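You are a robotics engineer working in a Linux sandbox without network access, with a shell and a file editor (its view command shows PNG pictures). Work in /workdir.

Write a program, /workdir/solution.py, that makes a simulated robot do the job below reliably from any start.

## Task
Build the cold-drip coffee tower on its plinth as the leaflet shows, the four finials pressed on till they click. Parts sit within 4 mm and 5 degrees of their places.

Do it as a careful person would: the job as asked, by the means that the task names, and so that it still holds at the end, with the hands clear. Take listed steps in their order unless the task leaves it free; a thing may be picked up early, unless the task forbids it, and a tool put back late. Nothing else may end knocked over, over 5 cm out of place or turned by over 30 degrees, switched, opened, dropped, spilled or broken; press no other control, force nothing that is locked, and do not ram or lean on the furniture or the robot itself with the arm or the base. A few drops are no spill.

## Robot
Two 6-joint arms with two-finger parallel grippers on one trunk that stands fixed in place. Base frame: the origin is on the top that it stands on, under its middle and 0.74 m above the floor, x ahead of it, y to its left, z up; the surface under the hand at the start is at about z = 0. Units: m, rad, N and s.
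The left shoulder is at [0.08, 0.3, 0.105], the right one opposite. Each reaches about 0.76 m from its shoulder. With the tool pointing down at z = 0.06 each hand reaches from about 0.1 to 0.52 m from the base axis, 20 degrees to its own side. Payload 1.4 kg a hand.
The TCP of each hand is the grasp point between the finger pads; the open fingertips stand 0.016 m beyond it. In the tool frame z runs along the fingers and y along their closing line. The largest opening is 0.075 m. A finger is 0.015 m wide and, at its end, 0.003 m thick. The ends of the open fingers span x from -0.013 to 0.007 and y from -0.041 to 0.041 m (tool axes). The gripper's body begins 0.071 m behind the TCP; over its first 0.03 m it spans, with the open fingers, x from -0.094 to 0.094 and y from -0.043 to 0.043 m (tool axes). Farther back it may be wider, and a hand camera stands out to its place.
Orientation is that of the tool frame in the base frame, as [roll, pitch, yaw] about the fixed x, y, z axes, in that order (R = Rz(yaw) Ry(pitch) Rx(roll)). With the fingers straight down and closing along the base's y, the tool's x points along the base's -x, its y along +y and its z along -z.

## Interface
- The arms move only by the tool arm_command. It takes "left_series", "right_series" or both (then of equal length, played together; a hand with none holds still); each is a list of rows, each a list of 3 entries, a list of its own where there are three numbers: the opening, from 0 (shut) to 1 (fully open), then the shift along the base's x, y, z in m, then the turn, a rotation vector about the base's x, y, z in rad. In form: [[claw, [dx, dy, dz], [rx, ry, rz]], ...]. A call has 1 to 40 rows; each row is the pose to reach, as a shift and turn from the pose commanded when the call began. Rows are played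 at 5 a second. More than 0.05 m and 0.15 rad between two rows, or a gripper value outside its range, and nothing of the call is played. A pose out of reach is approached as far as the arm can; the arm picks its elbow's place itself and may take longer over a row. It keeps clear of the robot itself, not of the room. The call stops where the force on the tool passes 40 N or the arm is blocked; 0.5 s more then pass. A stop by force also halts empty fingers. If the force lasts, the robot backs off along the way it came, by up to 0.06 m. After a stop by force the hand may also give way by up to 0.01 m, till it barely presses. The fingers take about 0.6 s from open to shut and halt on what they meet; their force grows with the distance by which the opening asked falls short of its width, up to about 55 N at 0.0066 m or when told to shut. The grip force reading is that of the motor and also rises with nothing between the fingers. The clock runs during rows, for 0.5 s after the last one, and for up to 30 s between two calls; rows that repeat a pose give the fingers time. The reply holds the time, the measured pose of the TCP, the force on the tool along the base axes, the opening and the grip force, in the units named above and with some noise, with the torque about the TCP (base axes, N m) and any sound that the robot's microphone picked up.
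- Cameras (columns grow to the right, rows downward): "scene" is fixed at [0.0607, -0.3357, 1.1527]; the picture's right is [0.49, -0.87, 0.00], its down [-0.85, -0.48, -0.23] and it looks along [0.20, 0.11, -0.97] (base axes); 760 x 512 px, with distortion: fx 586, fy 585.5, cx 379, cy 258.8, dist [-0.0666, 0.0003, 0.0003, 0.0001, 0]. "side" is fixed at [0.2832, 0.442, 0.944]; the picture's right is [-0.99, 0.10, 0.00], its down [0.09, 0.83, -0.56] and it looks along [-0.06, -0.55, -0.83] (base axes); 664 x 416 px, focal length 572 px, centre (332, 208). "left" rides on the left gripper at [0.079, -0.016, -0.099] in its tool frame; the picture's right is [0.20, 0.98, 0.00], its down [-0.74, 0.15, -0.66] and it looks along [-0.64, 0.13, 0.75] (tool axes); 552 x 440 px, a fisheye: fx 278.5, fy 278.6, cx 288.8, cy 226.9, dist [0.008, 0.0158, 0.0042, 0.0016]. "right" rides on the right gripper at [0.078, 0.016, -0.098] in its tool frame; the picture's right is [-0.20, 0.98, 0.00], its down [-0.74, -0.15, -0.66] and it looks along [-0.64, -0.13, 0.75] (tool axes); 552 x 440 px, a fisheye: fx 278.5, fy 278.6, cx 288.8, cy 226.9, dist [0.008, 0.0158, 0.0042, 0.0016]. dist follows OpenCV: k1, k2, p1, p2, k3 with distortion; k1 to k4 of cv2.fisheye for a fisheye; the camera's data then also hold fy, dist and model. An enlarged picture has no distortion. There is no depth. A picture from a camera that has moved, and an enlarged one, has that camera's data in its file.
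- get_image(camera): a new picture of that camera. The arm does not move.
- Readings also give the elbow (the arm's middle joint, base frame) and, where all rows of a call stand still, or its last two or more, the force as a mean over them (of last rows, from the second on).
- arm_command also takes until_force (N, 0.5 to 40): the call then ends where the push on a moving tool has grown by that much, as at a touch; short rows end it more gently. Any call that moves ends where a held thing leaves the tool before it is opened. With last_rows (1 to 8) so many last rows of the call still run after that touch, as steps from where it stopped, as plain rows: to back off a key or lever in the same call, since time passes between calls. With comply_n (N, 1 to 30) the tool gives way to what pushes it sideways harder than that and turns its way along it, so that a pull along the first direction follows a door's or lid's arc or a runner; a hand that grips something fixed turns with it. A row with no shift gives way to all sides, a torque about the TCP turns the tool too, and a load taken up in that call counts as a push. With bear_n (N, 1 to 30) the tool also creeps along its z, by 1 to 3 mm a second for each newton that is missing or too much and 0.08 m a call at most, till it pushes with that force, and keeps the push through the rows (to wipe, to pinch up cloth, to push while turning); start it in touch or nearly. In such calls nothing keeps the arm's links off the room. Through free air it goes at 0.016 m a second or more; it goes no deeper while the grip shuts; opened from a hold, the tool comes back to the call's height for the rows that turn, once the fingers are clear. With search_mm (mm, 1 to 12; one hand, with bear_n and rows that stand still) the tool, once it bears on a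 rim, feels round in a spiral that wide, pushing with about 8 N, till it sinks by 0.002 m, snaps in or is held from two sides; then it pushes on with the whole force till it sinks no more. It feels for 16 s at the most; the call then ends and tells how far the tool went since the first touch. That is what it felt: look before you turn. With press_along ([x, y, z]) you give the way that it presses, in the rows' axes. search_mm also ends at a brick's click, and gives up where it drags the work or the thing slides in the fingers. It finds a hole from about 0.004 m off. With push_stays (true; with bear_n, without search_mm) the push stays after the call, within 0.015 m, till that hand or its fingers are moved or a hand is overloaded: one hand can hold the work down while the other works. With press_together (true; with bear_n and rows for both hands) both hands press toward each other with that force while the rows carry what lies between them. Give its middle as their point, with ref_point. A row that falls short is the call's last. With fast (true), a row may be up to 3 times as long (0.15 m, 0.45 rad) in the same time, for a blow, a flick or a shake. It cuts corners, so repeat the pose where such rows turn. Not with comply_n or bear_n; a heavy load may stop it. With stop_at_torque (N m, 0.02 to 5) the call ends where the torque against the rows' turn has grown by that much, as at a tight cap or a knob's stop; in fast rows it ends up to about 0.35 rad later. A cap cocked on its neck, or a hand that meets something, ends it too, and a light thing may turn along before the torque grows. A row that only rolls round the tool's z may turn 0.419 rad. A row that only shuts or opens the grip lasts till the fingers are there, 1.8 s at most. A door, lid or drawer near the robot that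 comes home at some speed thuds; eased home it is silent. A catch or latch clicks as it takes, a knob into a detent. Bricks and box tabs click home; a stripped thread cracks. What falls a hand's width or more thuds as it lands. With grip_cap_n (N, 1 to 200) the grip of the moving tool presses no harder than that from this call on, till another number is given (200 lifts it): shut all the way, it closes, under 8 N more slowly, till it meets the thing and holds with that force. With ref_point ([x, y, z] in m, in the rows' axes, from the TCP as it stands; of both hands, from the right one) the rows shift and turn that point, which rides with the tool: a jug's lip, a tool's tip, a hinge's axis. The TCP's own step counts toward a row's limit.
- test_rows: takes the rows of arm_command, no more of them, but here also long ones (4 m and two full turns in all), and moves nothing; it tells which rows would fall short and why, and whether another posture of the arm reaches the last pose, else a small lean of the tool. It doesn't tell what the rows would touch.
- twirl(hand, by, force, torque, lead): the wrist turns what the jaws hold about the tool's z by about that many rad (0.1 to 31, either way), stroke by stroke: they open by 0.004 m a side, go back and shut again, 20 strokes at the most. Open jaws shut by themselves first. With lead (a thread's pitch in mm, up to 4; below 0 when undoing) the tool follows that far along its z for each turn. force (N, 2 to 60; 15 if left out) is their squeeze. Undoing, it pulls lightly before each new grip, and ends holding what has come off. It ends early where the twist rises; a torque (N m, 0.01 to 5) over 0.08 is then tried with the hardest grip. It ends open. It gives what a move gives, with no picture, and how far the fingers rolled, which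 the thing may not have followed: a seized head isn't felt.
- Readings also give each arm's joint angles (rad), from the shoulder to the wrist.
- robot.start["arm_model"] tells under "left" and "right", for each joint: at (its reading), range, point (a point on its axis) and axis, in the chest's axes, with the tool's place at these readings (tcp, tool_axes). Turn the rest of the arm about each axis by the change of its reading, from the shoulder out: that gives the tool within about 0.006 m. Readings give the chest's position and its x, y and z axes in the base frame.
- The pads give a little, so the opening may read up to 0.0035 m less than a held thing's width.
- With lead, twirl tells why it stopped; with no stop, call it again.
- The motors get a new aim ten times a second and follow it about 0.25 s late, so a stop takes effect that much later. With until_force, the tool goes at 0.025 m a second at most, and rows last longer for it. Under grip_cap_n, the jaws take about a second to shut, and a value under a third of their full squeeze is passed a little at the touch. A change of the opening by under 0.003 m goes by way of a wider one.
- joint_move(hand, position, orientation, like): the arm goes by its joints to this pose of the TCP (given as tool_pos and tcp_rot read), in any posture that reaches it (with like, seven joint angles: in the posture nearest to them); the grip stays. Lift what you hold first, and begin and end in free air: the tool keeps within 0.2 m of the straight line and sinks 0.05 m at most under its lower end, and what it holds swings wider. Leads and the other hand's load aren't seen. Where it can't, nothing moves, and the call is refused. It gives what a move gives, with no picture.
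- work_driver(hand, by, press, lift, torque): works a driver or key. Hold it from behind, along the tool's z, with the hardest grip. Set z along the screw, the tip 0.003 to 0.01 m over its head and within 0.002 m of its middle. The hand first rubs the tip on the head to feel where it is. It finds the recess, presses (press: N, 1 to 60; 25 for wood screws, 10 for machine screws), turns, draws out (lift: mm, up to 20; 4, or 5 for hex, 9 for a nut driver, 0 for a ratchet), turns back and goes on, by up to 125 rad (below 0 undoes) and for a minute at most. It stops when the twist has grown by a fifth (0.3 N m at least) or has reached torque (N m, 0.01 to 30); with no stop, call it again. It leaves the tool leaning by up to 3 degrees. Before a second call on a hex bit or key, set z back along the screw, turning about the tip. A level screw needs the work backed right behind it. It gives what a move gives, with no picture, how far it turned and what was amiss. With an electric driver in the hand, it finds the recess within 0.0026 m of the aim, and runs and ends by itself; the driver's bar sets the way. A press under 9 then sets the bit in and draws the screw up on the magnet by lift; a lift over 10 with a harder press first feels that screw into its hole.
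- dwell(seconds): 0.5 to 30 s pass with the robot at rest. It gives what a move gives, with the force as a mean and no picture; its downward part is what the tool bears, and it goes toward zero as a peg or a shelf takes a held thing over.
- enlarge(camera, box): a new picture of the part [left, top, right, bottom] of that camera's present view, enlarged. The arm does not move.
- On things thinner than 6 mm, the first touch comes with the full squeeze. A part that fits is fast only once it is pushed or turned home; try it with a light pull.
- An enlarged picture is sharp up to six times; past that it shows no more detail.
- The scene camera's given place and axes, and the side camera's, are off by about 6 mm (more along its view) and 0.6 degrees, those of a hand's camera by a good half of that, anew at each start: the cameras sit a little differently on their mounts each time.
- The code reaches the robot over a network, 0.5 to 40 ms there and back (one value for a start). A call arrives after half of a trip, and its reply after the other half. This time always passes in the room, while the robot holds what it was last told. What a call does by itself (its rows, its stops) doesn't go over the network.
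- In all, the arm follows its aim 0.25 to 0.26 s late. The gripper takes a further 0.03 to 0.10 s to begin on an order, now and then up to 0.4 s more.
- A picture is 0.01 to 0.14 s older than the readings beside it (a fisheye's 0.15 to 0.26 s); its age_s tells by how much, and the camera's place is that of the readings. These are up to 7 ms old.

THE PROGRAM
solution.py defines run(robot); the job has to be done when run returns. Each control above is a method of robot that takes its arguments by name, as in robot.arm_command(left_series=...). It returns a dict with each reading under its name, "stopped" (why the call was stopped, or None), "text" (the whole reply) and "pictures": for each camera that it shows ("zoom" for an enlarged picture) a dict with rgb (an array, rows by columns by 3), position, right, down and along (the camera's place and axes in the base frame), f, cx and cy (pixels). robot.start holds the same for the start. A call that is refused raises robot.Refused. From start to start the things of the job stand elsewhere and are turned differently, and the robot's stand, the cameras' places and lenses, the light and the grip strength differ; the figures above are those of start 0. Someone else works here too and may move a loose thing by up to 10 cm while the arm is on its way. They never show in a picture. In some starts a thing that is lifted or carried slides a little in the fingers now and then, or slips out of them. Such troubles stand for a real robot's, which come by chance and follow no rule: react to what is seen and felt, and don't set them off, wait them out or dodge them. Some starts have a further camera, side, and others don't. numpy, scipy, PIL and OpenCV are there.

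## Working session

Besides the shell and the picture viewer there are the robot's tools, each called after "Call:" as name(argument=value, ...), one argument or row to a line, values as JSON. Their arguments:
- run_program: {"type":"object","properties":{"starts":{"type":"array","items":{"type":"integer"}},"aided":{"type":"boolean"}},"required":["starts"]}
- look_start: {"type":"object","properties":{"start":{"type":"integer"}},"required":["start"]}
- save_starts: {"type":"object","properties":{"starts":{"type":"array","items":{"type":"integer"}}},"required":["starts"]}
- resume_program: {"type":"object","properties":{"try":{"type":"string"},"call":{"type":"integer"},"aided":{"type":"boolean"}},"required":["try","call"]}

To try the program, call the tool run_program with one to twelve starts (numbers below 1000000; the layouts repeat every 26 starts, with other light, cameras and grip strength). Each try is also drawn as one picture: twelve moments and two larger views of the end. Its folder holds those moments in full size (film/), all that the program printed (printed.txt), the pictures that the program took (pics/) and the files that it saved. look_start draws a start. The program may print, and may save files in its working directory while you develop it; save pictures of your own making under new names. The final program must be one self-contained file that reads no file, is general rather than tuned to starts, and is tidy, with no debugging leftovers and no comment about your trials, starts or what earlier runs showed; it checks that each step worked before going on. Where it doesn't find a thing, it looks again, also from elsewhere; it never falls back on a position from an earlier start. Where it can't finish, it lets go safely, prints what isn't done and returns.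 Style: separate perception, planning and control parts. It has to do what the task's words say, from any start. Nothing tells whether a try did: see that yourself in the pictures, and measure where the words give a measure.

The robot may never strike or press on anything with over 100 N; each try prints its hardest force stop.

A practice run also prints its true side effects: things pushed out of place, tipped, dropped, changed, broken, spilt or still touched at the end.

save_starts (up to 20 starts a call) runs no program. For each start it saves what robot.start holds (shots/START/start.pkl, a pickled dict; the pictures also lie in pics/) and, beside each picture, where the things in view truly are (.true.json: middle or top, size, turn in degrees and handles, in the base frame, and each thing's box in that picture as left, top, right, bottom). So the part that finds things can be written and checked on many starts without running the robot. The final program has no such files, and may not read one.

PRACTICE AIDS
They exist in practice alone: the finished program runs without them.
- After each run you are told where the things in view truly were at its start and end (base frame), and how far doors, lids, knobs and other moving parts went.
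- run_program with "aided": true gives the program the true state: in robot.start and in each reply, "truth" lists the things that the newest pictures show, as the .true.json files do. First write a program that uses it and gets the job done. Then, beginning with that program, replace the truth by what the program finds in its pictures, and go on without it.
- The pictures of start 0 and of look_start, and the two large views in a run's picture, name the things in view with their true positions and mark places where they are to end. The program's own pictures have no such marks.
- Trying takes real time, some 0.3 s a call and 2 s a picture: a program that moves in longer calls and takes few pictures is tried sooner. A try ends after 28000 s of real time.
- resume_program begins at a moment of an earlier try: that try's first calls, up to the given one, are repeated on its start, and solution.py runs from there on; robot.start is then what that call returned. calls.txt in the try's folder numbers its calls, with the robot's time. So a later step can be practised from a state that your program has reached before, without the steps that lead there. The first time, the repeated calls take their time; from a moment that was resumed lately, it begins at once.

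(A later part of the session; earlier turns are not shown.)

Call:
run_program(
  starts=[26,27,28,29,30,31,32,33,34,35,36,37],
  aided=true,
)

```text
start 26: the program ran to its end; ended at 1120 s after 981 calls; force stops 0; side effects: none; picture: runs/014_start26/film.png
truly, at the start (base frame, m): wooden leg middle [0.359, 0.138, 0.062], turned -83.0 degrees; brass post middle [0.412, 0.144, 0.058], turned -83.0 degrees; wooden leg middle [0.365, 0.087, 0.062], turned -83.0 degrees; brass post middle [0.419, 0.093, 0.058], turned -83.0 degrees; wooden leg middle [0.371, 0.035, 0.062], turned -83.0 degrees; brass post middle [0.425, 0.041, 0.058], turned -83.0 degrees; wooden leg middle [0.377, -0.017, 0.062], turned -83.0 degrees; brass post middle [0.431, -0.01, 0.058], turned -83.0 degrees; tower shelf middle [0.206, -0.035, 0.005], turned -8.0 degrees; tower shelf middle [0.198, 0.122, 0.005], turned -42.0 degrees; carafe middle [0.234, -0.358, 0.031], turned -11.0 degrees; narrow coffee cylinder middle [0.154, -0.384, 0.033], turned 79.0 degrees; wide water flask middle [0.421, -0.206, 0.036], turned -157.0 degrees; drip filter middle [0.052, -0.458, 0.03], turned 19.0 degrees; valve needle middle [0.41, -0.065, 0.057], turned -83.0 degrees; flask lid middle [0.396, -0.654, 0.012], turned 8.0 degrees
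truly, at the end (base frame, m): wooden leg middle [0.245, -0.158, 0.072], turned -130.0 degrees; wooden leg middle [0.281, -0.158, 0.072], turned -100.0 degrees; brass post middle [0.281, -0.158, 0.163], turned -101.0 degrees; wooden leg middle [0.245, -0.262, 0.072], turned -150.0 degrees; brass post middle [0.245, -0.261, 0.163], turned -130.0 degrees; wooden leg middle [0.281, -0.262, 0.072], turned -120.0 degrees; brass post middle [0.281, -0.262, 0.163], turned -110.0 degrees; tower shelf middle [0.264, -0.21, 0.197], turned -90.0 degrees; tower shelf middle [0.263, -0.21, 0.109], turned -90.0 degrees; carafe middle [0.262, -0.21, 0.051], turned 0.0 degrees; narrow coffee cylinder middle [0.263, -0.209, 0.131], turned 179.0 degrees; wide water flask middle [0.264, -0.209, 0.222], turned -166.0 degrees; valve needle middle [0.264, -0.21, 0.239], turned -112.0 degrees; flask lid middle [0.265, -0.209, 0.264], turned 81.0 degrees; finial middle [0.245, -0.158, 0.214], turned -123.0 degrees; finial middle [0.281, -0.158, 0.214], turned -4.0 degrees
21 []

start 27: the program ran to its end; ended at 125 s after 6296 calls; force stops 0; side effects: none; picture: runs/014_start27/film.png
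truly, at the start (base frame, m): wooden leg middle [0.428, 0.352, 0.062], turned -104.0 degrees; brass post middle [0.481, 0.34, 0.058], turned -104.0 degrees; wooden leg middle [0.416, 0.302, 0.062], turned -104.0 degrees; brass post middle [0.469, 0.289, 0.058], turned -104.0 degrees; wooden leg middle [0.404, 0.251, 0.062], turned -104.0 degrees; brass post middle [0.456, 0.239, 0.058], turned -104.0 degrees; wooden leg middle [0.391, 0.201, 0.062], turned -104.0 degrees; brass post middle [0.444, 0.188, 0.058], turned -104.0 degrees; tower shelf middle [0.146, 0.175, 0.005], turned -165.0 degrees; tower shelf middle [0.265, 0.31, 0.005], turned 81.0 degrees; carafe middle [0.428, -0.315, 0.031], turned 108.0 degrees; narrow coffee cylinder middle [0.443, -0.473, 0.033], turned 111.0 degrees; wide water flask middle [0.136, -0.145, 0.036], turned 43.0 degrees; drip filter middle [0.219, -0.483, 0.03], turned 68.0 degrees; valve needle middle [0.405, 0.144, 0.057], turned -104.0 degrees; flask lid middle [0.331, -0.379, 0.012], turned -16.0 degrees
truly, at the end (base frame, m): wooden leg middle [0.428, 0.352, 0.062], turned -104.0 degrees; brass post middle [0.481, 0.34, 0.058], turned -104.0 degrees; wooden leg middle [0.416, 0.302, 0.062], turned -104.0 degrees; brass post middle [0.469, 0.289, 0.058], turned -104.0 degrees; wooden leg middle [0.404, 0.251, 0.062], turned -104.0 degrees; brass post middle [0.456, 0.239, 0.058], turned -104.0 degrees; wooden leg middle [0.391, 0.201, 0.062], turned -104.0 degrees; brass post middle [0.444, 0.188, 0.058], turned -104.0 degrees; tower shelf middle [0.146, 0.175, 0.005], turned -165.0 degrees; tower shelf middle [0.265, 0.31, 0.005], turned 81.0 degrees; carafe middle [0.428, -0.315, 0.031], turned 108.0 degrees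; narrow coffee cylinder middle [0.443, -0.473, 0.033], turned 111.0 degrees; wide water flask middle [0.136, -0.145, 0.036], turned 43.0 degrees; drip filter middle [0.219, -0.483, 0.03], turned 68.0 degrees; valve needle middle [0.405, 0.144, 0.057], turned -104.0 degrees; flask lid middle [0.331, -0.379, 0.012], turned -16.0 degrees
1 ['821 MISHAP there is no free path', '1602 MISHAP there is no free path', '2383 MISHAP there is no free path', '3164 MISHAP there is no free path', '3945 MISHAP there is no free path', '4726 MISHAP there is no free path']

start 28: the program ran to its end; ended at 630 s after 579 calls; force stops 0; side effects: none; picture: runs/014_start28/film.png
truly, at the start (base frame, m): wooden leg middle [0.343, 0.058, 0.062], turned -72.0 degrees; brass post middle [0.395, 0.074, 0.058], turned -72.0 degrees; wooden leg middle [0.359, 0.008, 0.062], turned -72.0 degrees; brass post middle [0.411, 0.025, 0.058], turned -72.0 degrees; wooden leg middle [0.375, -0.041, 0.062], turned -72.0 degrees; brass post middle [0.426, -0.025, 0.058], turned -72.0 degrees; wooden leg middle [0.391, -0.091, 0.062], turned -72.0 degrees; brass post middle [0.442, -0.074, 0.058], turned -72.0 degrees; tower shelf middle [0.049, -0.164, 0.005], turned 0.0 degrees; tower shelf middle [0.134, 0.001, 0.005], turned -25.0 degrees; carafe middle [0.271, -0.618, 0.031], turned -177.0 degrees; narrow coffee cylinder middle [0.166, -0.607, 0.033], turned -97.0 degrees; wide water flask middle [0.144, -0.454, 0.036], turned 4.0 degrees; drip filter middle [0.443, -0.282, 0.03], turned 18.0 degrees; valve needle middle [0.432, -0.132, 0.057], turned -72.0 degrees; flask lid middle [0.218, -0.731, 0.012], turned -141.0 degrees
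truly, at the end (base frame, m): wooden leg middle [0.245, -0.258, 0.072], turned -140.0 degrees; brass post middle [0.246, -0.259, 0.163], turned -120.0 degrees; wooden leg middle [0.281, -0.258, 0.072], turned -69.0 degrees; brass post middle [0.281, -0.257, 0.163], turned -110.0 degrees; wooden leg middle [0.245, -0.362, 0.072], turned -80.0 degrees; brass post middle [0.245, -0.363, 0.163], turned -140.0 degrees; wooden leg middle [0.281, -0.362, 0.072], turned -131.0 degrees; brass post middle [0.281, -0.363, 0.163], turned -130.0 degrees; tower shelf middle [0.049, -0.164, 0.005], turned 0.0 degrees; tower shelf middle [0.263, -0.31, 0.109], turned -90.0 degrees; carafe middle [0.263, -0.31, 0.051], turned -147.0 degrees; narrow coffee cylinder middle [0.263, -0.31, 0.131], turned -48.0 degrees; wide water flask middle [0.144, -0.454, 0.036], turned 4.0 degrees; drip filter middle [0.263, -0.31, 0.148], turned 39.0 degrees; valve needle middle [0.432, -0.132, 0.057], turned -72.0 degrees; flask lid middle [0.218, -0.731, 0.012], turned -141.0 degrees
13 ['573 Traceback (most recent call last):\n  File "solution.py", line 2222']

start 29: the program ran to its end; ended at 443 s after 370 calls; force stops 0; side effects: none; picture: runs/014_start29/film.png
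truly, at the start (base frame, m): wooden leg middle [0.245, 0.446, 0.062], turned -101.0 degrees; brass post middle [0.298, 0.435, 0.058], turned -101.0 degrees; wooden leg middle [0.236, 0.395, 0.062], turned -101.0 degrees; brass post middle [0.289, 0.384, 0.058], turned -101.0 degrees; wooden leg middle [0.226, 0.344, 0.062], turned -101.0 degrees; brass post middle [0.279, 0.333, 0.058], turned -101.0 degrees; wooden leg middle [0.216, 0.293, 0.062], turned -101.0 degrees; brass post middle [0.269, 0.282, 0.058], turned -101.0 degrees; tower shelf middle [0.4, 0.386, 0.005], turned 100.0 degrees; tower shelf middle [0.112, 0.452, 0.005], turned 99.0 degrees; carafe middle [0.097, 0.043, 0.031], turned 104.0 degrees; narrow coffee cylinder middle [0.385, -0.017, 0.033], turned -168.0 degrees; wide water flask middle [0.118, -0.056, 0.036], turned 127.0 degrees; drip filter middle [0.173, -0.174, 0.03], turned 143.0 degrees; valve needle middle [0.232, 0.236, 0.057], turned -101.0 degrees; flask lid middle [0.333, -0.166, 0.012], turned 27.0 degrees
truly, at the end (base frame, m): wooden leg middle [0.231, 0.038, 0.073], turned 139.0 degrees; brass post middle [0.298, 0.435, 0.058], turned -101.0 degrees; wooden leg middle [0.195, 0.038, 0.073], turned -150.0 degrees; brass post middle [0.289, 0.384, 0.058], turned -101.0 degrees; wooden leg middle [0.231, 0.142, 0.073], turned 170.0 degrees; brass post middle [0.279, 0.333, 0.058], turned -101.0 degrees; wooden leg middle [0.195, 0.142, 0.073], turned -140.0 degrees; brass post middle [0.269, 0.282, 0.058], turned -101.0 degrees; tower shelf middle [0.547, 0.429, 0.005], turned 109.0 degrees; tower shelf middle [0.112, 0.452, 0.005], turned 99.0 degrees; carafe middle [0.213, 0.089, 0.051], turned -146.0 degrees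; narrow coffee cylinder middle [0.385, -0.017, 0.033], turned -168.0 degrees; wide water flask middle [0.118, -0.056, 0.036], turned 127.0 degrees; drip filter middle [0.173, -0.174, 0.03], turned 143.0 degrees; valve needle middle [0.232, 0.236, 0.057], turned -101.0 degrees; flask lid middle [0.333, -0.166, 0.012], turned 27.0 degrees
6 ['341 MISHAP the shelf sits in the fingers so that it cannot be put ther', '344 MISHAP the shelf sits in the fingers so that it cannot be put ther', '347 MISHAP the shelf sits in the fingers so that it cannot be put ther', '350 MISHAP the shelf sits in the fingers so that it cannot be put ther', '353 MISHAP the shelf sits in the fingers so that it cannot be put ther', '356 MISHAP the shelf sits in the fingers so that it cannot be put ther']

start 30: the program ran to its end; ended at 668 s after 642 calls; force stops 0; side effects: none; picture: runs/014_start30/film.png
truly, at the start (base frame, m): wooden leg middle [0.414, 0.048, 0.062], turned -92.0 degrees; brass post middle [0.468, 0.046, 0.058], turned -92.0 degrees; wooden leg middle [0.412, -0.004, 0.062], turned -92.0 degrees; brass post middle [0.466, -0.006, 0.058], turned -92.0 degrees; wooden leg middle [0.41, -0.056, 0.062], turned -92.0 degrees; brass post middle [0.464, -0.058, 0.058], turned -92.0 degrees; wooden leg middle [0.408, -0.108, 0.062], turned -92.0 degrees; brass post middle [0.462, -0.11, 0.058], turned -92.0 degrees; tower shelf middle [0.308, -0.015, 0.005], turned -107.0 degrees; tower shelf middle [0.127, 0.177, 0.005], turned -97.0 degrees; carafe middle [0.3, -0.569, 0.031], turned 10.0 degrees; narrow coffee cylinder middle [0.116, -0.129, 0.033], turned 113.0 degrees; wide water flask middle [0.359, -0.446, 0.036], turned 43.0 degrees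; drip filter middle [0.357, -0.305, 0.03], turned 13.0 degrees; valve needle middle [0.433, -0.161, 0.057], turned -92.0 degrees; flask lid middle [0.102, -0.461, 0.012], turned 53.0 degrees
truly, at the end (base frame, m): wooden leg middle [0.245, -0.158, 0.072], turned -141.0 degrees; brass post middle [0.246, -0.158, 0.163], turned -100.0 degrees; wooden leg middle [0.281, -0.158, 0.072], turned -110.0 degrees; brass post middle [0.282, -0.158, 0.163], turned -100.0 degrees; wooden leg middle [0.281, -0.262, 0.072], turned -120.0 degrees; brass post middle [0.246, -0.262, 0.163], turned -120.0 degrees; wooden leg middle [0.245, -0.262, 0.072], turned -141.0 degrees; brass post middle [0.281, -0.262, 0.163], turned -110.0 degrees; tower shelf middle [0.263, -0.21, 0.109], turned -90.0 degrees; tower shelf middle [0.084, 0.267, 0.005], turned -99.0 degrees; carafe middle [0.263, -0.21, 0.051], turned 70.0 degrees; narrow coffee cylinder middle [0.264, -0.21, 0.131], turned 103.0 degrees; wide water flask middle [0.359, -0.446, 0.036], turned 43.0 degrees; drip filter middle [0.265, -0.211, 0.148], turned 24.0 degrees; valve needle middle [0.433, -0.162, 0.057], turned -92.0 degrees; flask lid middle [0.102, -0.461, 0.012], turned 53.0 degrees
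13 ['593 MISHAP the shelf is not where it was', '636 Traceback (most recent call last):\n  File "solution.py", line 2222']

start 31: the program ran to its end; ended at 161 s after 6298 calls; force stops 0; side effects: none; picture: runs/014_start31/film.png
truly, at the start (base frame, m): wooden leg middle [0.344, 0.299, 0.062], turned -92.0 degrees; brass post middle [0.398, 0.296, 0.058], turned -92.0 degrees; wooden leg middle [0.342, 0.247, 0.062], turned -92.0 degrees; brass post middle [0.396, 0.244, 0.058], turned -92.0 degrees; wooden leg middle [0.34, 0.195, 0.062], turned -92.0 degrees; brass post middle [0.393, 0.192, 0.058], turned -92.0 degrees; wooden leg middle [0.337, 0.143, 0.062], turned -92.0 degrees; brass post middle [0.391, 0.141, 0.058], turned -92.0 degrees; tower shelf middle [0.402, -0.08, 0.005], turned 20.0 degrees; tower shelf middle [0.191, 0.257, 0.005], turned 53.0 degrees; carafe middle [0.588, -0.329, 0.031], turned -24.0 degrees; narrow coffee cylinder middle [0.131, -0.066, 0.033], turned 38.0 degrees; wide water flask middle [0.369, -0.368, 0.036], turned -97.0 degrees; drip filter middle [0.259, -0.523, 0.03], turned -67.0 degrees; valve needle middle [0.362, 0.09, 0.057], turned -92.0 degrees; flask lid middle [0.169, -0.248, 0.012], turned 86.0 degrees
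truly, at the end (base frame, m): wooden leg middle [0.344, 0.299, 0.062], turned -92.0 degrees; brass post middle [0.398, 0.296, 0.058], turned -92.0 degrees; wooden leg middle [0.342, 0.247, 0.062], turned -92.0 degrees; brass post middle [0.396, 0.244, 0.058], turned -92.0 degrees; wooden leg middle [0.34, 0.195, 0.062], turned -92.0 degrees; brass post middle [0.393, 0.192, 0.058], turned -92.0 degrees; wooden leg middle [0.337, 0.143, 0.062], turned -92.0 degrees; brass post middle [0.391, 0.141, 0.058], turned -92.0 degrees; tower shelf middle [0.402, -0.08, 0.005], turned 20.0 degrees; tower shelf middle [0.191, 0.257, 0.005], turned 53.0 degrees; carafe middle [0.588, -0.329, 0.031], turned -24.0 degrees; narrow coffee cylinder middle [0.131, -0.066, 0.033], turned 38.0 degrees; wide water flask middle [0.369, -0.368, 0.036], turned -97.0 degrees; drip filter middle [0.259, -0.523, 0.03], turned -67.0 degrees; valve needle middle [0.362, 0.09, 0.057], turned -92.0 degrees; flask lid middle [0.169, -0.248, 0.012], turned 86.0 degrees
1 ['823 MISHAP there is no free path', '1604 MISHAP there is no free path', '2385 MISHAP there is no free path', '3166 MISHAP there is no free path', '3947 MISHAP there is no free path', '4728 MISHAP there is no free path']

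start 32: the program ran to its end; ended at 335 s after 6299 calls; force stops 0; side effects: none; picture: runs/014_start32/film.png
truly, at the start (base frame, m): wooden leg middle [0.346, 0.278, 0.062], turned -78.0 degrees; brass post middle [0.398, 0.289, 0.058], turned -78.0 degrees; wooden leg middle [0.357, 0.227, 0.062], turned -78.0 degrees; brass post middle [0.409, 0.238, 0.058], turned -78.0 degrees; wooden leg middle [0.368, 0.176, 0.062], turned -78.0 degrees; brass post middle [0.421, 0.188, 0.058], turned -78.0 degrees; wooden leg middle [0.379, 0.125, 0.062], turned -78.0 degrees; brass post middle [0.432, 0.137, 0.058], turned -78.0 degrees; tower shelf middle [0.246, 0.094, 0.005], turned -98.0 degrees; tower shelf middle [0.146, 0.047, 0.005], turned -100.0 degrees; carafe middle [0.327, -0.422, 0.031], turned 2.0 degrees; narrow coffee cylinder middle [0.386, -0.6, 0.033], turned -141.0 degrees; wide water flask middle [0.494, -0.428, 0.036], turned -14.0 degrees; drip filter middle [0.391, -0.174, 0.03], turned 60.0 degrees; valve needle middle [0.416, 0.08, 0.057], turned -78.0 degrees; flask lid middle [0.157, -0.525, 0.012], turned -121.0 degrees
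truly, at the end (base frame, m): wooden leg middle [0.346, 0.278, 0.062], turned -78.0 degrees; brass post middle [0.398, 0.289, 0.058], turned -78.0 degrees; wooden leg middle [0.357, 0.227, 0.062], turned -78.0 degrees; brass post middle [0.409, 0.238, 0.058], turned -78.0 degrees; wooden leg middle [0.368, 0.176, 0.062], turned -78.0 degrees; brass post middle [0.421, 0.188, 0.058], turned -78.0 degrees; wooden leg middle [0.379, 0.125, 0.062], turned -78.0 degrees; brass post middle [0.432, 0.137, 0.058], turned -78.0 degrees; tower shelf middle [0.246, 0.094, 0.005], turned -98.0 degrees; tower shelf middle [0.146, 0.047, 0.005], turned -100.0 degrees; carafe middle [0.327, -0.422, 0.031], turned 2.0 degrees; narrow coffee cylinder middle [0.386, -0.6, 0.033], turned -141.0 degrees; wide water flask middle [0.494, -0.428, 0.036], turned -14.0 degrees; drip filter middle [0.391, -0.174, 0.03], turned 60.0 degrees; valve needle middle [0.416, 0.08, 0.057], turned -78.0 degrees; flask lid middle [0.157, -0.525, 0.012], turned -121.0 degrees
1 ['824 MISHAP there is no free path', '1605 MISHAP there is no free path', '2386 MISHAP there is no free path', '3167 MISHAP there is no free path', '3948 MISHAP there is no free path', '4729 MISHAP there is no free path']

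start 33: the program ran to its end; ended at 2782 s after 2020 calls; force stops 0; side effects: none; picture: runs/014_start33/film.png
truly, at the start (base frame, m): wooden leg middle [0.322, 0.149, 0.062], turned -97.0 degrees; brass post middle [0.376, 0.142, 0.058], turned -97.0 degrees; wooden leg middle [0.315, 0.097, 0.062], turned -97.0 degrees; brass post middle [0.369, 0.091, 0.058], turned -97.0 degrees; wooden leg middle [0.309, 0.046, 0.062], turned -97.0 degrees; brass post middle [0.362, 0.039, 0.058], turned -97.0 degrees; wooden leg middle [0.302, -0.006, 0.062], turned -97.0 degrees; brass post middle [0.356, -0.013, 0.058], turned -97.0 degrees; tower shelf middle [0.054, -0.113, 0.005], turned -21.0 degrees; tower shelf middle [0.132, 0.092, 0.005], turned -35.0 degrees; carafe middle [0.532, -0.517, 0.031], turned -27.0 degrees; narrow coffee cylinder middle [0.403, -0.602, 0.033], turned -98.0 degrees; wide water flask middle [0.334, -0.702, 0.036], turned 143.0 degrees; drip filter middle [0.426, -0.342, 0.03], turned 140.0 degrees; valve needle middle [0.322, -0.061, 0.057], turned -97.0 degrees; flask lid middle [0.207, -0.387, 0.012], turned 70.0 degrees
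truly, at the end (base frame, m): wooden leg middle [0.246, -0.158, 0.072], turned -141.0 degrees; brass post middle [0.246, -0.158, 0.163], turned -120.0 degrees; wooden leg middle [0.282, -0.158, 0.072], turned -131.0 degrees; brass post middle [0.282, -0.158, 0.163], turned -119.0 degrees; wooden leg middle [0.281, -0.262, 0.072], turned -180.0 degrees; brass post middle [0.246, -0.262, 0.163], turned -150.0 degrees; wooden leg middle [0.246, -0.262, 0.072], turned -150.0 degrees; brass post middle [0.281, -0.262, 0.163], turned -130.0 degrees; tower shelf middle [0.264, -0.21, 0.197], turned 90.0 degrees; tower shelf middle [0.264, -0.21, 0.109], turned -90.0 degrees; carafe middle [0.264, -0.21, 0.051], turned 73.0 degrees; narrow coffee cylinder middle [0.264, -0.21, 0.131], turned -38.0 degrees; wide water flask middle [0.265, -0.21, 0.222], turned -116.0 degrees; drip filter middle [0.264, -0.21, 0.147], turned 160.0 degrees; valve needle middle [0.265, -0.21, 0.239], turned -115.0 degrees; flask lid middle [0.311, -0.316, 0.022], turned 14.0 degrees
20 ['911 MISHAP stopped in row 3 (left hand): the arm was blocked (arm near', '1076 MISHAP the lid does not go in', '1247 MISHAP the lid does not go in', '1394 MISHAP the lid does not go in', '1558 MISHAP the lid does not go in', '1702 MISHAP the lid does not go in']

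start 34: the program ran to its end; ended at 138 s after 6297 calls; force stops 0; side effects: none; picture: runs/014_start34/film.png
truly, at the start (base frame, m): wooden leg middle [0.324, 0.356, 0.062], turned -78.0 degrees; brass post middle [0.377, 0.367, 0.058], turned -78.0 degrees; wooden leg middle [0.335, 0.305, 0.062], turned -78.0 degrees; brass post middle [0.388, 0.316, 0.058], turned -78.0 degrees; wooden leg middle [0.345, 0.254, 0.062], turned -78.0 degrees; brass post middle [0.398, 0.265, 0.058], turned -78.0 degrees; wooden leg middle [0.356, 0.203, 0.062], turned -78.0 degrees; brass post middle [0.409, 0.214, 0.058], turned -78.0 degrees; tower shelf middle [0.206, 0.157, 0.005], turned 30.0 degrees; tower shelf middle [0.187, 0.34, 0.005], turned -54.0 degrees; carafe middle [0.277, -0.324, 0.031], turned 50.0 degrees; narrow coffee cylinder middle [0.39, 0.07, 0.033], turned -130.0 degrees; wide water flask middle [0.397, -0.238, 0.036], turned 91.0 degrees; drip filter middle [0.36, -0.123, 0.03], turned 21.0 degrees; valve needle middle [0.393, 0.158, 0.057], turned -78.0 degrees; flask lid middle [0.452, -0.151, 0.012], turned -131.0 degrees
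truly, at the end (base frame, m): wooden leg middle [0.324, 0.356, 0.062], turned -78.0 degrees; brass post middle [0.377, 0.367, 0.058], turned -78.0 degrees; wooden leg middle [0.335, 0.305, 0.062], turned -78.0 degrees; brass post middle [0.388, 0.316, 0.058], turned -78.0 degrees; wooden leg middle [0.345, 0.254, 0.062], turned -78.0 degrees; brass post middle [0.398, 0.265, 0.058], turned -78.0 degrees; wooden leg middle [0.356, 0.203, 0.062], turned -78.0 degrees; brass post middle [0.409, 0.214, 0.058], turned -78.0 degrees; tower shelf middle [0.206, 0.157, 0.005], turned 30.0 degrees; tower shelf middle [0.187, 0.34, 0.005], turned -54.0 degrees; carafe middle [0.277, -0.324, 0.031], turned 50.0 degrees; narrow coffee cylinder middle [0.39, 0.07, 0.033], turned -130.0 degrees; wide water flask middle [0.397, -0.238, 0.036], turned 91.0 degrees; drip filter middle [0.36, -0.123, 0.03], turned 21.0 degrees; valve needle middle [0.393, 0.158, 0.057], turned -78.0 degrees; flask lid middle [0.452, -0.151, 0.012], turned -131.0 degrees
1 ['822 MISHAP there is no free path', '1603 MISHAP there is no free path', '2384 MISHAP there is no free path', '3165 MISHAP there is no free path', '3946 MISHAP there is no free path', '4727 MISHAP there is no free path']

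start 35: the program ran to its end; ended at 1260 s after 1079 calls; force stops 1, the hardest at 40 N; side effects: none; picture: runs/014_start35/film.png
truly, at the start (base frame, m): wooden leg middle [0.104, 0.177, 0.062], turned -74.0 degrees; brass post middle [0.156, 0.192, 0.058], turned -74.0 degrees; wooden leg middle [0.119, 0.127, 0.062], turned -74.0 degrees; brass post middle [0.17, 0.142, 0.058], turned -74.0 degrees; wooden leg middle [0.133, 0.077, 0.062], turned -74.0 degrees; brass post middle [0.185, 0.092, 0.058], turned -74.0 degrees; wooden leg middle [0.148, 0.027, 0.062], turned -74.0 degrees; brass post middle [0.2, 0.042, 0.058], turned -74.0 degrees; tower shelf middle [0.36, -0.075, 0.005], turned -103.0 degrees; tower shelf middle [-0.021, -0.156, 0.005], turned -20.0 degrees; carafe middle [0.562, -0.245, 0.031], turned 3.0 degrees; narrow coffee cylinder middle [0.456, -0.397, 0.033], turned 0.0 degrees; wide water flask middle [0.39, -0.313, 0.036], turned 5.0 degrees; drip filter middle [0.694, -0.325, 0.03], turned 87.0 degrees; valve needle middle [0.189, -0.015, 0.057], turned -74.0 degrees; flask lid middle [0.464, -0.555, 0.012], turned 51.0 degrees
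truly, at the end (base frame, m): wooden leg middle [0.215, -0.15, 0.072], turned -160.0 degrees; brass post middle [0.215, -0.151, 0.163], turned -129.0 degrees; wooden leg middle [0.24, -0.125, 0.072], turned -101.0 degrees; brass post middle [0.24, -0.125, 0.163], turned -151.0 degrees; wooden leg middle [0.288, -0.224, 0.072], turned -110.0 degrees; brass post middle [0.289, -0.224, 0.163], turned -121.0 degrees; wooden leg middle [0.314, -0.198, 0.072], turned -141.0 degrees; brass post middle [0.314, -0.198, 0.163], turned -121.0 degrees; tower shelf middle [0.264, -0.174, 0.109], turned -45.0 degrees; tower shelf middle [0.265, -0.174, 0.197], turned -45.0 degrees; carafe middle [0.265, -0.174, 0.051], turned -27.0 degrees; narrow coffee cylinder middle [0.264, -0.173, 0.131], turned 39.0 degrees; wide water flask middle [0.265, -0.174, 0.222], turned 46.0 degrees; drip filter middle [0.266, -0.173, 0.147], turned 116.0 degrees; valve needle middle [0.265, -0.174, 0.239], turned -110.0 degrees; flask lid middle [0.265, -0.174, 0.264], turned 110.0 degrees
21 ['723 MISHAP stopped in row 10 (right hand): the held thing left the too', '725   LOST shelf 0.0 [ 0.257 -0.322  0.206]']

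start 36: the program ran to its end; ended at 1173 s after 1031 calls; force stops 0; side effects: none; picture: runs/014_start36/film.png
truly, at the start (base frame, m): wooden leg middle [0.362, 0.396, 0.062], turned -76.0 degrees; brass post middle [0.414, 0.409, 0.058], turned -76.0 degrees; wooden leg middle [0.374, 0.346, 0.062], turned -76.0 degrees; brass post middle [0.427, 0.359, 0.058], turned -76.0 degrees; wooden leg middle [0.387, 0.295, 0.062], turned -76.0 degrees; brass post middle [0.439, 0.308, 0.058], turned -76.0 degrees; wooden leg middle [0.4, 0.245, 0.062], turned -76.0 degrees; brass post middle [0.452, 0.258, 0.058], turned -76.0 degrees; tower shelf middle [0.415, 0.089, 0.005], turned -141.0 degrees; tower shelf middle [0.236, 0.21, 0.005], turned -157.0 degrees; carafe middle [0.446, -0.287, 0.031], turned -139.0 degrees; narrow coffee cylinder middle [0.156, 0.025, 0.033], turned 40.0 degrees; wide water flask middle [0.271, -0.427, 0.036], turned 133.0 degrees; drip filter middle [0.402, -0.106, 0.03], turned -175.0 degrees; valve needle middle [0.439, 0.201, 0.057], turned -76.0 degrees; flask lid middle [0.011, -0.157, 0.012], turned 93.0 degrees
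truly, at the end (base frame, m): wooden leg middle [0.281, -0.012, 0.072], turned -150.0 degrees; brass post middle [0.281, -0.013, 0.163], turned -140.0 degrees; wooden leg middle [0.245, -0.012, 0.072], turned -79.0 degrees; brass post middle [0.245, 0.092, 0.163], turned -111.0 degrees; wooden leg middle [0.281, 0.092, 0.072], turned -119.0 degrees; wooden leg middle [0.245, 0.092, 0.072], turned -69.0 degrees; brass post middle [0.281, 0.092, 0.163], turned -110.0 degrees; tower shelf middle [0.263, 0.04, 0.197], turned 90.0 degrees; tower shelf middle [0.263, 0.04, 0.109], turned 90.0 degrees; carafe middle [0.263, 0.039, 0.051], turned -79.0 degrees; narrow coffee cylinder middle [0.263, 0.041, 0.131], turned 80.0 degrees; wide water flask middle [0.264, 0.04, 0.222], turned -118.0 degrees; valve needle middle [0.264, 0.039, 0.239], turned -110.0 degrees; flask lid middle [0.264, 0.039, 0.264], turned -6.0 degrees; finial middle [0.281, -0.013, 0.214], turned 15.0 degrees; finial middle [0.245, -0.012, 0.214], turned -175.0 degrees
21 []

start 37: the program ran to its end; ended at 1262 s after 1056 calls; force stops 0; side effects: none; picture: runs/014_start37/film.png
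truly, at the start (base frame, m): wooden leg middle [0.402, 0.192, 0.062], turned -109.0 degrees; brass post middle [0.453, 0.174, 0.058], turned -109.0 degrees; wooden leg middle [0.385, 0.143, 0.062], turned -109.0 degrees; brass post middle [0.436, 0.125, 0.058], turned -109.0 degrees; wooden leg middle [0.368, 0.094, 0.062], turned -109.0 degrees; brass post middle [0.419, 0.076, 0.058], turned -109.0 degrees; wooden leg middle [0.351, 0.045, 0.062], turned -109.0 degrees; brass post middle [0.402, 0.027, 0.058], turned -109.0 degrees; tower shelf middle [0.401, -0.168, 0.005], turned 74.0 degrees; tower shelf middle [0.075, -0.128, 0.005], turned -89.0 degrees; carafe middle [0.164, -0.304, 0.031], turned 101.0 degrees; narrow coffee cylinder middle [0.373, -0.498, 0.033], turned 115.0 degrees; wide water flask middle [0.354, -0.663, 0.036], turned 27.0 degrees; drip filter middle [0.309, -0.391, 0.03], turned 111.0 degrees; valve needle middle [0.359, -0.013, 0.057], turned -109.0 degrees; flask lid middle [0.148, -0.518, 0.012], turned -115.0 degrees
truly, at the end (base frame, m): brass post middle [0.246, -0.158, 0.163], turned -130.0 degrees; wooden leg middle [0.245, -0.158, 0.072], turned -151.0 degrees; brass post middle [0.282, -0.158, 0.163], turned -130.0 degrees; wooden leg middle [0.245, -0.262, 0.072], turned -180.0 degrees; brass post middle [0.246, -0.262, 0.163], turned -160.0 degrees; wooden leg middle [0.281, -0.262, 0.072], turned 180.0 degrees; brass post middle [0.282, -0.262, 0.163], turned -140.0 degrees; tower shelf middle [0.263, -0.21, 0.109], turned 90.0 degrees; tower shelf middle [0.264, -0.21, 0.197], turned -90.0 degrees; carafe middle [0.263, -0.211, 0.051], turned -99.0 degrees; narrow coffee cylinder middle [0.264, -0.211, 0.131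], turned 165.0 degrees; wide water flask middle [0.264, -0.211, 0.222], turned 117.0 degrees; drip filter middle [0.263, -0.211, 0.147], turned 151.0 degrees; valve needle middle [0.264, -0.211, 0.239], turned -130.0 degrees; flask lid middle [0.265, -0.211, 0.264], turned -3.0 degrees; finial middle [0.282, -0.158, 0.214], turned 126.0 degrees
21 []
```

```bash
cd /workdir && for s in 26 27 28 29 30 31 32 33 34 35 36 37; do echo "== $s"; grep -n "MISHAP\|LOST\|vanish\|barred" runs/014_start$s/notes.txt | cut -c1-140 | awk 'NR<=4'; done; ls runs | tail -14
```

```text
== 26
281:380   barred right [-1.36 -0.44  2.41  1.25  0.42  1.62]
283:381   barred right [-1.75 -0.46  2.42  1.23 -0.42 -1.58]
285:382   barred right [-1.75 -0.51  2.44  1.18 -0.41 -1.38]
287:383   barred right [-1.36 -0.49  2.43  1.2   0.42  1.43]
== 27
782:821 MISHAP there is no free path
1561:1602 MISHAP there is no free path
2340:2383 MISHAP there is no free path
3119:3164 MISHAP there is no free path
== 28
459:562   barred right [ 2.27 -0.12  2.49  0.96  0.23 -0.84]
461:563   barred right [ 2.15 -0.27  2.54  0.93  0.11 -0.99]
463:564   barred right [ 1.99 -0.39  2.57  0.92 -0.04 -1.16]
465:565   barred right [ 1.83 -0.46  2.58  0.94 -0.17 -1.32]
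== 29
197:341   barred left [-0.96 -0.03  1.85  1.21  0.12  0.6 ]
198:341 MISHAP the shelf sits in the fingers so that it cannot be put there
199:344 MISHAP the shelf sits in the fingers so that it cannot be put there
200:347 MISHAP the shelf sits in the fingers so that it cannot be put there
== 30
188:288   barred left [-1.16  0.75  0.87  0.91  0.2   0.33]
192:294   barred right [ 0.5  -0.17  1.99  1.25 -0.14 -1.1 ]
470:593 MISHAP the shelf is not where it was
== 31
782:823 MISHAP there is no free path
1561:1604 MISHAP there is no free path
2340:2385 MISHAP there is no free path
3119:3166 MISHAP there is no free path
== 32
782:824 MISHAP there is no free path
1561:1605 MISHAP there is no free path
2340:2386 MISHAP there is no free path
3119:3167 MISHAP there is no free path
== 33
743:911 MISHAP stopped in row 3 (left hand): the arm was blocked (arm near the other arm); the commanded pose is now the measured one
747:922   barred right [-1.21 -0.48  2.67  0.9  -0.84 -1.5 ]
928:1076 MISHAP the lid does not go in
1111:1247 MISHAP the lid does not go in
== 34
782:822 MISHAP there is no free path
1561:1603 MISHAP there is no free path
2340:2384 MISHAP there is no free path
3119:3165 MISHAP there is no free path
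== 35
218:325   barred left [-0.81  0.66  1.4   0.76  0.44  0.86]
472:602   barred right [ 1.11  0.55  1.55  0.43 -1.08 -0.97]
474:603   barred right [ 1.1   0.73  1.22  0.92 -1.16 -1.35]
476:604   barred right [ 1.14  0.44  1.77  0.09 -0.95 -0.69]
== 36
762:979   barred right [ 1.42 -0.37  2.56  1.03 -0.72 -1.76]
764:980   barred right [ 1.41 -0.5   2.63  0.95 -0.73 -1.53]
== 37
550:662   barred right [ 1.76 -0.46  2.61  1.13  0.47  1.84]
552:663   barred right [ 1.61 -0.51  2.62  1.09  0.38  1.67]
013_start12
013_start2
014_start26
014_start27
014_start28
014_start29
014_start30
014_start31
014_start32
014_start33
014_start34
014_start35
014_start36
014_start37
```

```bash
cd /workdir && cat src/50_plan.py src/55_steps.py
```

```text
# ---------------------------------------------------------------- planning: free space, grasps and paths

TRUNK = [(np.eye(4), np.array([drum(75, 0, 80), drum(35, 0, 900)]) / 1000)]
BASES = {hand: (shift(*shoulder(hand)[:2], 0), np.array([drum(38, 0, 50), drum(48, 50, 150)]) / 1000) for hand in SIDES}
STAND = TRUNK + list(BASES.values()) + [
    (pose, np.array([(35, 100, 2, 0, -9, -8)]) / 1000) for pose, _ in BASES.values()]
PARKED_ARM = np.array([drum(38, 0, 50), drum(55, 50, 270), (130, 0, 55, 0, 270, 580)]) / 1000
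TILTS = np.radians([-30, -20, -10, 0, 8, 16, 24, 30, 36, 42, 48, 56, 65, 75, 90])
HOVER = 0.012


def folded(swing):
    """A posture, high above the kit, in which an arm swings freely and its camera looks ahead."""
    return np.array([swing, -0.7, 1.6, 1.47, 0, 0])


class Space:
    """What one arm must keep clear of: the table, itself, barred postures and things (pairs of a pose and blocks)."""

    def __init__(self, hand, things, barred=()):
        self.hand, self.things, self.barred = hand, list(things) + TRUNK, np.reshape(barred, (-1, 6))

    def gaps(self, joints, on_tool):
        """For each posture, the gaps to the things and to the arm itself, less an allowance that grows up the arm."""
        frames = link_frames(self.hand, joints)
        centres, radii = robot_balls(frames, on_tool)
        far = np.linalg.norm(centres - apply_each(frames[:, 6], (0, 0, 0.014))[:, None], axis=2)
        radii = radii + np.minimum(0.05 * far, 0.008)
        above_table = np.where(far < 0.045, centres[..., 2] + 0.01, centres[..., 2])
        outer = np.minimum(block_distances(centres, self.things), above_table) - radii
        centres, radii = centres[:, :len(on_tool)], radii[:, :len(on_tool)]
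        upper_arm = (centres - frames[:, 1, None, :3, 3]) @ frames[:, 1, :3, :3]
        upper_arm[..., 2] -= np.clip(upper_arm[..., 2], 0, LINKS[2, 2])
        own = np.minimum(np.linalg.norm(upper_arm, axis=2) - 0.045, block_distances(centres, [BASES[self.hand]]))
        return outer.min(axis=1), (own - radii).min(axis=1)

    def clearance(self, joints, on_tool):
        outer, own = self.gaps(joints, on_tool)
        return np.minimum(outer, own - 0.005)

    def bars(self, joints):
        return np.any(np.abs(joints[:, None] - self.barred).max(axis=2) < 0.15, axis=1)


def load_balls(kind, in_tool):
    """Balls that roughly fill a held part, in the tool's frame."""
    balls = []
    for half_x, half_y, corner, _, bottom, top in kind.blocks:
        radius = min(corner, max((top - bottom) / 2, 0.004), 0.012)
        spots = corner * circle(10) * (1 - radius / corner) if corner > radius else np.zeros((1, 3))
        if half_x:
            spots = np.array(list(itertools.product(np.linspace(-1, 1, 9) * (half_x + corner - radius),
                                                    np.linspace(-1, 1, 3) * (half_y + corner - radius), [0])))
        levels = np.linspace(bottom + radius, max(top - radius, bottom + radius), int((top - bottom) / 0.016) + 1)
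        balls += [np.r_[apply(in_tool, spot + level * UP), radius] for spot in spots for level in levels]
    return np.array(balls)


@dataclass
class Grasp:
    """The tool's pose in a part's frame, the part's width between the pads, and the opening to come and go with."""
    pose: np.ndarray
    width: float
    opening: float
    merit: float


def grasps_of(kind):
    """Each way to hold a part, at each tilt of the hand about the line that the fingers close on."""
    holds = [(np.eye(4), kind.grip[1], 0.018, 1.0)]
    if kind is SHELF:
        by_hole_and_end = [frame(rot_z(np.pi / 2), (x, 0, 0)) for x in (-0.0395, 0.0395)]
        holds += [(place, 0.053, 0.012, 0.6) for place in by_hole_and_end]
    for (place, width, spare, merit), tilt in itertools.product(holds, TILTS):
        height = kind.grip[0] + 0.006 * np.cos(tilt) + max(0.007 * np.sin(tilt), -0.005 * np.sin(tilt))
        pose = place @ frame(rot_y(np.pi - tilt), height * UP) @ shift(0, 0, -0.010)
        yield Grasp(pose, width, min(width + spare, WIDEST), merit / (1 + 0.4 * abs(tilt - 0.15)))


def likenesses(kind):
    """The turns about its own axis that leave a part looking the same."""
    count = 36 if kind.round else 2
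    return np.array([spin(2 * np.pi * k / count) for k in range(count)])


def hover_height(kind):
    """How far the hand rises from its grasp till the fingertips are clear of the part."""
    return kind.height - kind.grip[0] + HOVER


def best_stance(space, kind, pose, grasp, rise):
    """Of the like poses of a part, the one at which the grasp is easiest, with a score that is positive if it works."""
    poses = pose @ likenesses(kind)
    lifts = np.array([shift(0, 0, z) for z in np.linspace(0, max(rise, hover_height(kind)), 4)])
    joints = joints_for(space.hand, lifts[:, None] @ poses @ grasp.pose)
    margin = np.minimum(joint_margin(joints), np.nan_to_num(joints[..., 2]) - 0.4).min(axis=0)
    score = np.minimum(margin / 0.2, 1) * ~(space.bars(joints[0]) | space.bars(joints[-1]))
    usable = np.flatnonzero(score > 0)
    if len(usable):
        gaps = space.gaps(joints[:, usable].reshape(-1, 6), hand_balls(space.hand, grasp.opening))
        outer, own = (gap.reshape(4, -1).min(axis=0) for gap in gaps)
        twist = np.abs(joints[0, usable, 4]) + 0.5 * np.abs(joints[0, usable, 5])
        stretch = np.maximum(1.2 - joints[0, usable, 2], 0)
        score[usable] = np.min([score[usable], (outer + 0.002) / 0.014, (own + 0.02) / 0.058], axis=0)
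        score[usable] /= 1 + 0.15 * twist + 0.4 * stretch
    return score.max(), poses[score.argmax()]


@dataclass
class Hold:
    """A hand, its grasp, the like pose of the part that the grasp refers to, and how far the hand rises from there."""
    score: float
    space: Space
    grasp: Grasp
    pose: np.ndarray
    rise: float


def holds_at(kind, pose, rise, options):
    """Those of the options, pairs of a space and a grasp, that work on a part at this pose."""
    stances = [(best_stance(space, kind, pose, grasp, rise), space, grasp) for space, grasp in options]
    return [Hold(score, space, grasp, like, rise) for (score, like), space, grasp in stances if score > 0.15]


@dataclass
class Transfer:
    """One grasp where it takes a part and where it leaves it: at its seat, or else on the table to be taken anew."""
    score: float
    source: Hold
    target: Hold
    direct: bool = True


def best_transfer(kind, holds, pose, rise=2 * HOVER):
    """The transfer by that one of some holds which does best at a second pose too, or None."""
    best = None
    for hold in sorted(holds, key=lambda h: -h.score * h.grasp.merit):
        if not best or 1.2 * hold.score * hold.grasp.merit > best.score:
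            for other in holds_at(kind, pose, rise, [(hold.space, hold.grasp)]):
                low, high = sorted((hold.score, other.score))
                best = better(best, Transfer(low * (1 + 0.2 * high) * hold.grasp.merit, hold, other))
    return best


def better(a, b):
    return b if b and (not a or b.score > a.score) else a


def plan_transfer(spaces, kind, source, target, rise, spots):
    """The best way to take a part to a target, directly or by way of one of some spots, or None."""
    options = list(itertools.product(spaces, grasps_of(kind)))
    firsts = holds_at(kind, source, 2 * HOVER, options)
    best = best_transfer(kind, firsts, target, rise)
    lasts = holds_at(kind, target, rise, options) if firsts and spots else []
    for spot in spots:
        onward = best_transfer(kind, lasts, spot)
        if onward and (not best or 0.4 * onward.score > best.score) and (there := best_transfer(kind, firsts, spot)):
            best = better(best, replace(there, score=0.4 * min(there.score, onward.score), direct=False))
    return best


def postures_between(hand, a, b, pace):
    """Postures on the straight line from a to b (without a), at most pace apart at the tool."""
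    poses = tool_pose(hand, np.linspace(a, b, 6))
    steps = np.array([step_between(*pair) for pair in itertools.pairwise(poses)])
    length = 5 * max(np.linalg.norm(steps[:, :3], axis=1).max(), np.linalg.norm(steps[:, 3:], axis=1).max() / 3)
    return np.linspace(a, b, int(max(length, np.abs(b - a).max() / 4) / pace) + 2)[1:]


def way_stations(hand, joints):
    """Postures higher up than a given one, from just above it to the folded arm."""
    pose = tool_pose(hand, joints)
    inward = unit((shoulder(hand) - pose[:3, 3]) * [1, 1, 0])
    lifts = np.array([frame(pos=rise * (UP + back * inward))
                      for rise in (0.03, 0.06, 0.1, 0.15, 0.21, 0.28) for back in (-0.4, 0, 0.4, 1.0, 2.5)])
    above = joints_for(hand, lifts @ pose)
    above = above[np.all(np.isfinite(above), axis=1) & (np.abs(above[:, 0] - joints[0]) < 0.5)]
    high = [folded(joints[0]) + [0, lean, bend, 0, *wrist]
            for lean, bend in ((0, 0), (0.25, -0.5), (0, 0.35)) for wrist in (joints[4:], (0, 0))]
    return np.clip(np.r_[above, high], LOWER + 0.06, UPPER - 0.06)


def plan_path(space, start, goal, on_tool, allowed):
    """Corner postures of a short path that keeps high and clear of everything and is allowed, or None."""
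    ends = tool_pose(space.hand, np.array([start, goal]))[:, :3, 3]
    end_gaps = space.clearance(np.array([start, goal]), on_tool)

    def penalty(postures):
        points = tool_pose(space.hand, postures)[:, None, :3, 3]
        wanted = np.minimum(end_gaps, 0.008) - 0.003 + 0.12 * np.linalg.norm(points - ends, axis=2)
        lack = np.minimum(wanted.min(axis=1), 0.025) - space.clearance(postures, on_tool)
        heights = ends[:, 2] + 0.6 * np.linalg.norm((points - ends)[..., :2], axis=2)
        low = np.minimum(heights.min(axis=1), 0.15) - points[:, 0, 2]
        return np.where(lack < 0.008, 60 * np.maximum(lack, 0) + 3 * np.maximum(low, 0), np.inf)

    stations = np.r_[way_stations(space.hand, start), way_stations(space.hand, goal)]
    nodes = np.r_[[start, goal], stations[np.isfinite(penalty(stations))]]
    points = tool_pose(space.hand, nodes)[:, :3, 3]
    costs = 0.05 + np.linalg.norm(points - points[:, None], axis=2) + 0.12 * np.abs(nodes - nodes[:, None]).max(axis=2)
    checked = set()
    for _ in range(800):
        before, route = dijkstra(costs, indices=0, return_predecessors=True)[1], [1]
        while route[0] > 0:
            route.insert(0, before[route[0]])
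        if route[0] < 0:
            return None
        legs = list(itertools.pairwise(route))
        if checked.issuperset(legs):
            if allowed(nodes[route[1:]]):
                return nodes[route[1:]]
            for leg in legs:
                costs[leg] += 0.3
        for a, b in set(legs) - checked:
            costs[a, b] += penalty(postures_between(space.hand, nodes[a], nodes[b], 0.012)).max()
            checked.add((a, b))
    return None
# ---------------------------------------------------------------- planning: the leaflet's steps

@dataclass(eq=False)
class Step:
    """A part and its seat, which lies at (mm) from the mean of its supports.

    The part meets its fit depth mm before it is home, and is clear of the tower rise mm above home. guides are the
    earlier steps whose parts the cameras go by; play is the miss (mm) that is good enough to try the fit.
    """
    kind: Kind
    supports: list
    at: tuple
    depth: float
    rise: float
    play: float
    guides: list
    body: Body = None

    def __post_init__(self):
        self.at, self.depth, self.rise, self.play = (np.divide(x, 1000) for x in (self.at, self.depth, self.rise, self.play))

    def seat(self):
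        """The upright pose at which the part is home, by the latest estimates."""
        spots = np.array([apply(support.body.pose, self.at) for support in self.supports])
        (xx, xy), (yx, yy) = np.array(PINS).T @ spots[:, :2] if len(spots) > 1 else np.eye(2)
        return frame(rot_z(np.arctan2(xy - yx, xx + yy)), spots.mean(axis=0))


def leaflet_steps():
    plinth = Step(PLINTH, [], (0, 0, 0), 0, 0, 0, [])
    carafe = Step(CARAFE, [plinth], (0, 0, 20), 6, 11, 1.0, [plinth])
    legs = [Step(LEG, [plinth], (x, y, 20), 11, 11, 0.7, [plinth]) for x, y in PINS]
    lower = Step(SHELF, legs, (0, 0, 84), 21, 21, 0.7, [plinth, *legs])
    cylinder = Step(CYLINDER, [lower], (0, 0, -6), 16, 27, 0.6, [lower])
    drip = Step(FILTER, [cylinder], (0, 0, 20), 46, 46, 1.0, [lower, cylinder])
    posts = [Step(POST, [leg], (0, 0, 94), 11, 11, 0.7, [lower, leg]) for leg in legs]
    upper = Step(SHELF, posts, (0, 0, 78), 20, 20, 0.7, [lower, *posts])
    finials = [Step(FINIAL, [post], (0, 0, 88), 10, 10, 0.6, [upper, post]) for post in posts]
    flask = Step(FLASK, [upper], (0, 0, -6), 16, 24, 0.6, [upper])
    needle = Step(NEEDLE, [flask], (0, 0, 6), 13.5, 63, 0.7, [upper, flask])
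    lid = Step(LID, [needle], (0, 0, 60), 34, 34, 0.7, [flask, needle])
    return [plinth, carafe, *legs, lower, cylinder, drip, *posts, upper, *finials, flask, needle, lid]


def free_spots(kind, bare, things):
    """Upright poses on the bare table, with room for a part and the fingers round it."""
    room = cv2.distanceTransform(bare.astype(np.uint8), cv2.DIST_L2, 5)[::15, ::15] * TopView.CELL
    points = TopView.GRID[::15, ::15][room > kind.radius + 0.015]
    points = np.c_[points, np.full(len(points), 0.01)]
    reach = np.linalg.norm(points[:, None, :2] - [shoulder(hand)[:2] for hand in SIDES], axis=2).min(axis=1)
    gaps = block_distances(points, things + STAND) - kind.radius
    points = points[(points[:, 0] > 0.08) & (reach > 0.17) & (reach < 0.45) & (gaps > 0.03)]
    yaws = [0] if kind.round else np.arange(4) * np.pi / 4
    return [frame(rot_z(yaw), point * [1, 1, 0]) for point in points for yaw in yaws]


def vantage_points(space, point, count):
    """Postures, far apart and well clear of everything, from which the hand's camera sees a point."""
    poses = np.array([frame(rot_z(yaw) @ rot_y(np.pi - tilt), point) @ shift(0.02, 0, -distance)
                      for yaw in np.arange(0, 2 * np.pi, np.pi / 8) for tilt in (0.1, 0.35, 0.6, 0.85)
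                      for distance in (0.13, 0.17, 0.22)])
    joints = joints_for(space.hand, poses)
    joints = joints[(joint_margin(joints) > 0.1) & (joints[:, 2] > 0.6) & (np.abs(joints[:, 5]) < 1.5)]
    if len(joints):
        joints = joints[space.clearance(joints, hand_balls(space.hand, WIDEST)) > 0.027]
    chosen = list(joints[np.argsort(np.abs(joints[:, 4:]).sum(axis=1))[:1]])
    while 0 < len(chosen) < min(count, len(joints)):
        chosen.append(joints[np.linalg.norm((joints[:, None] - chosen) * [2, 2, 2, 1, 1, 0.5], axis=2).min(axis=1).argmax()])
    return chosen[:1] + sorted(chosen[1:], key=lambda posture: posture[5])
```

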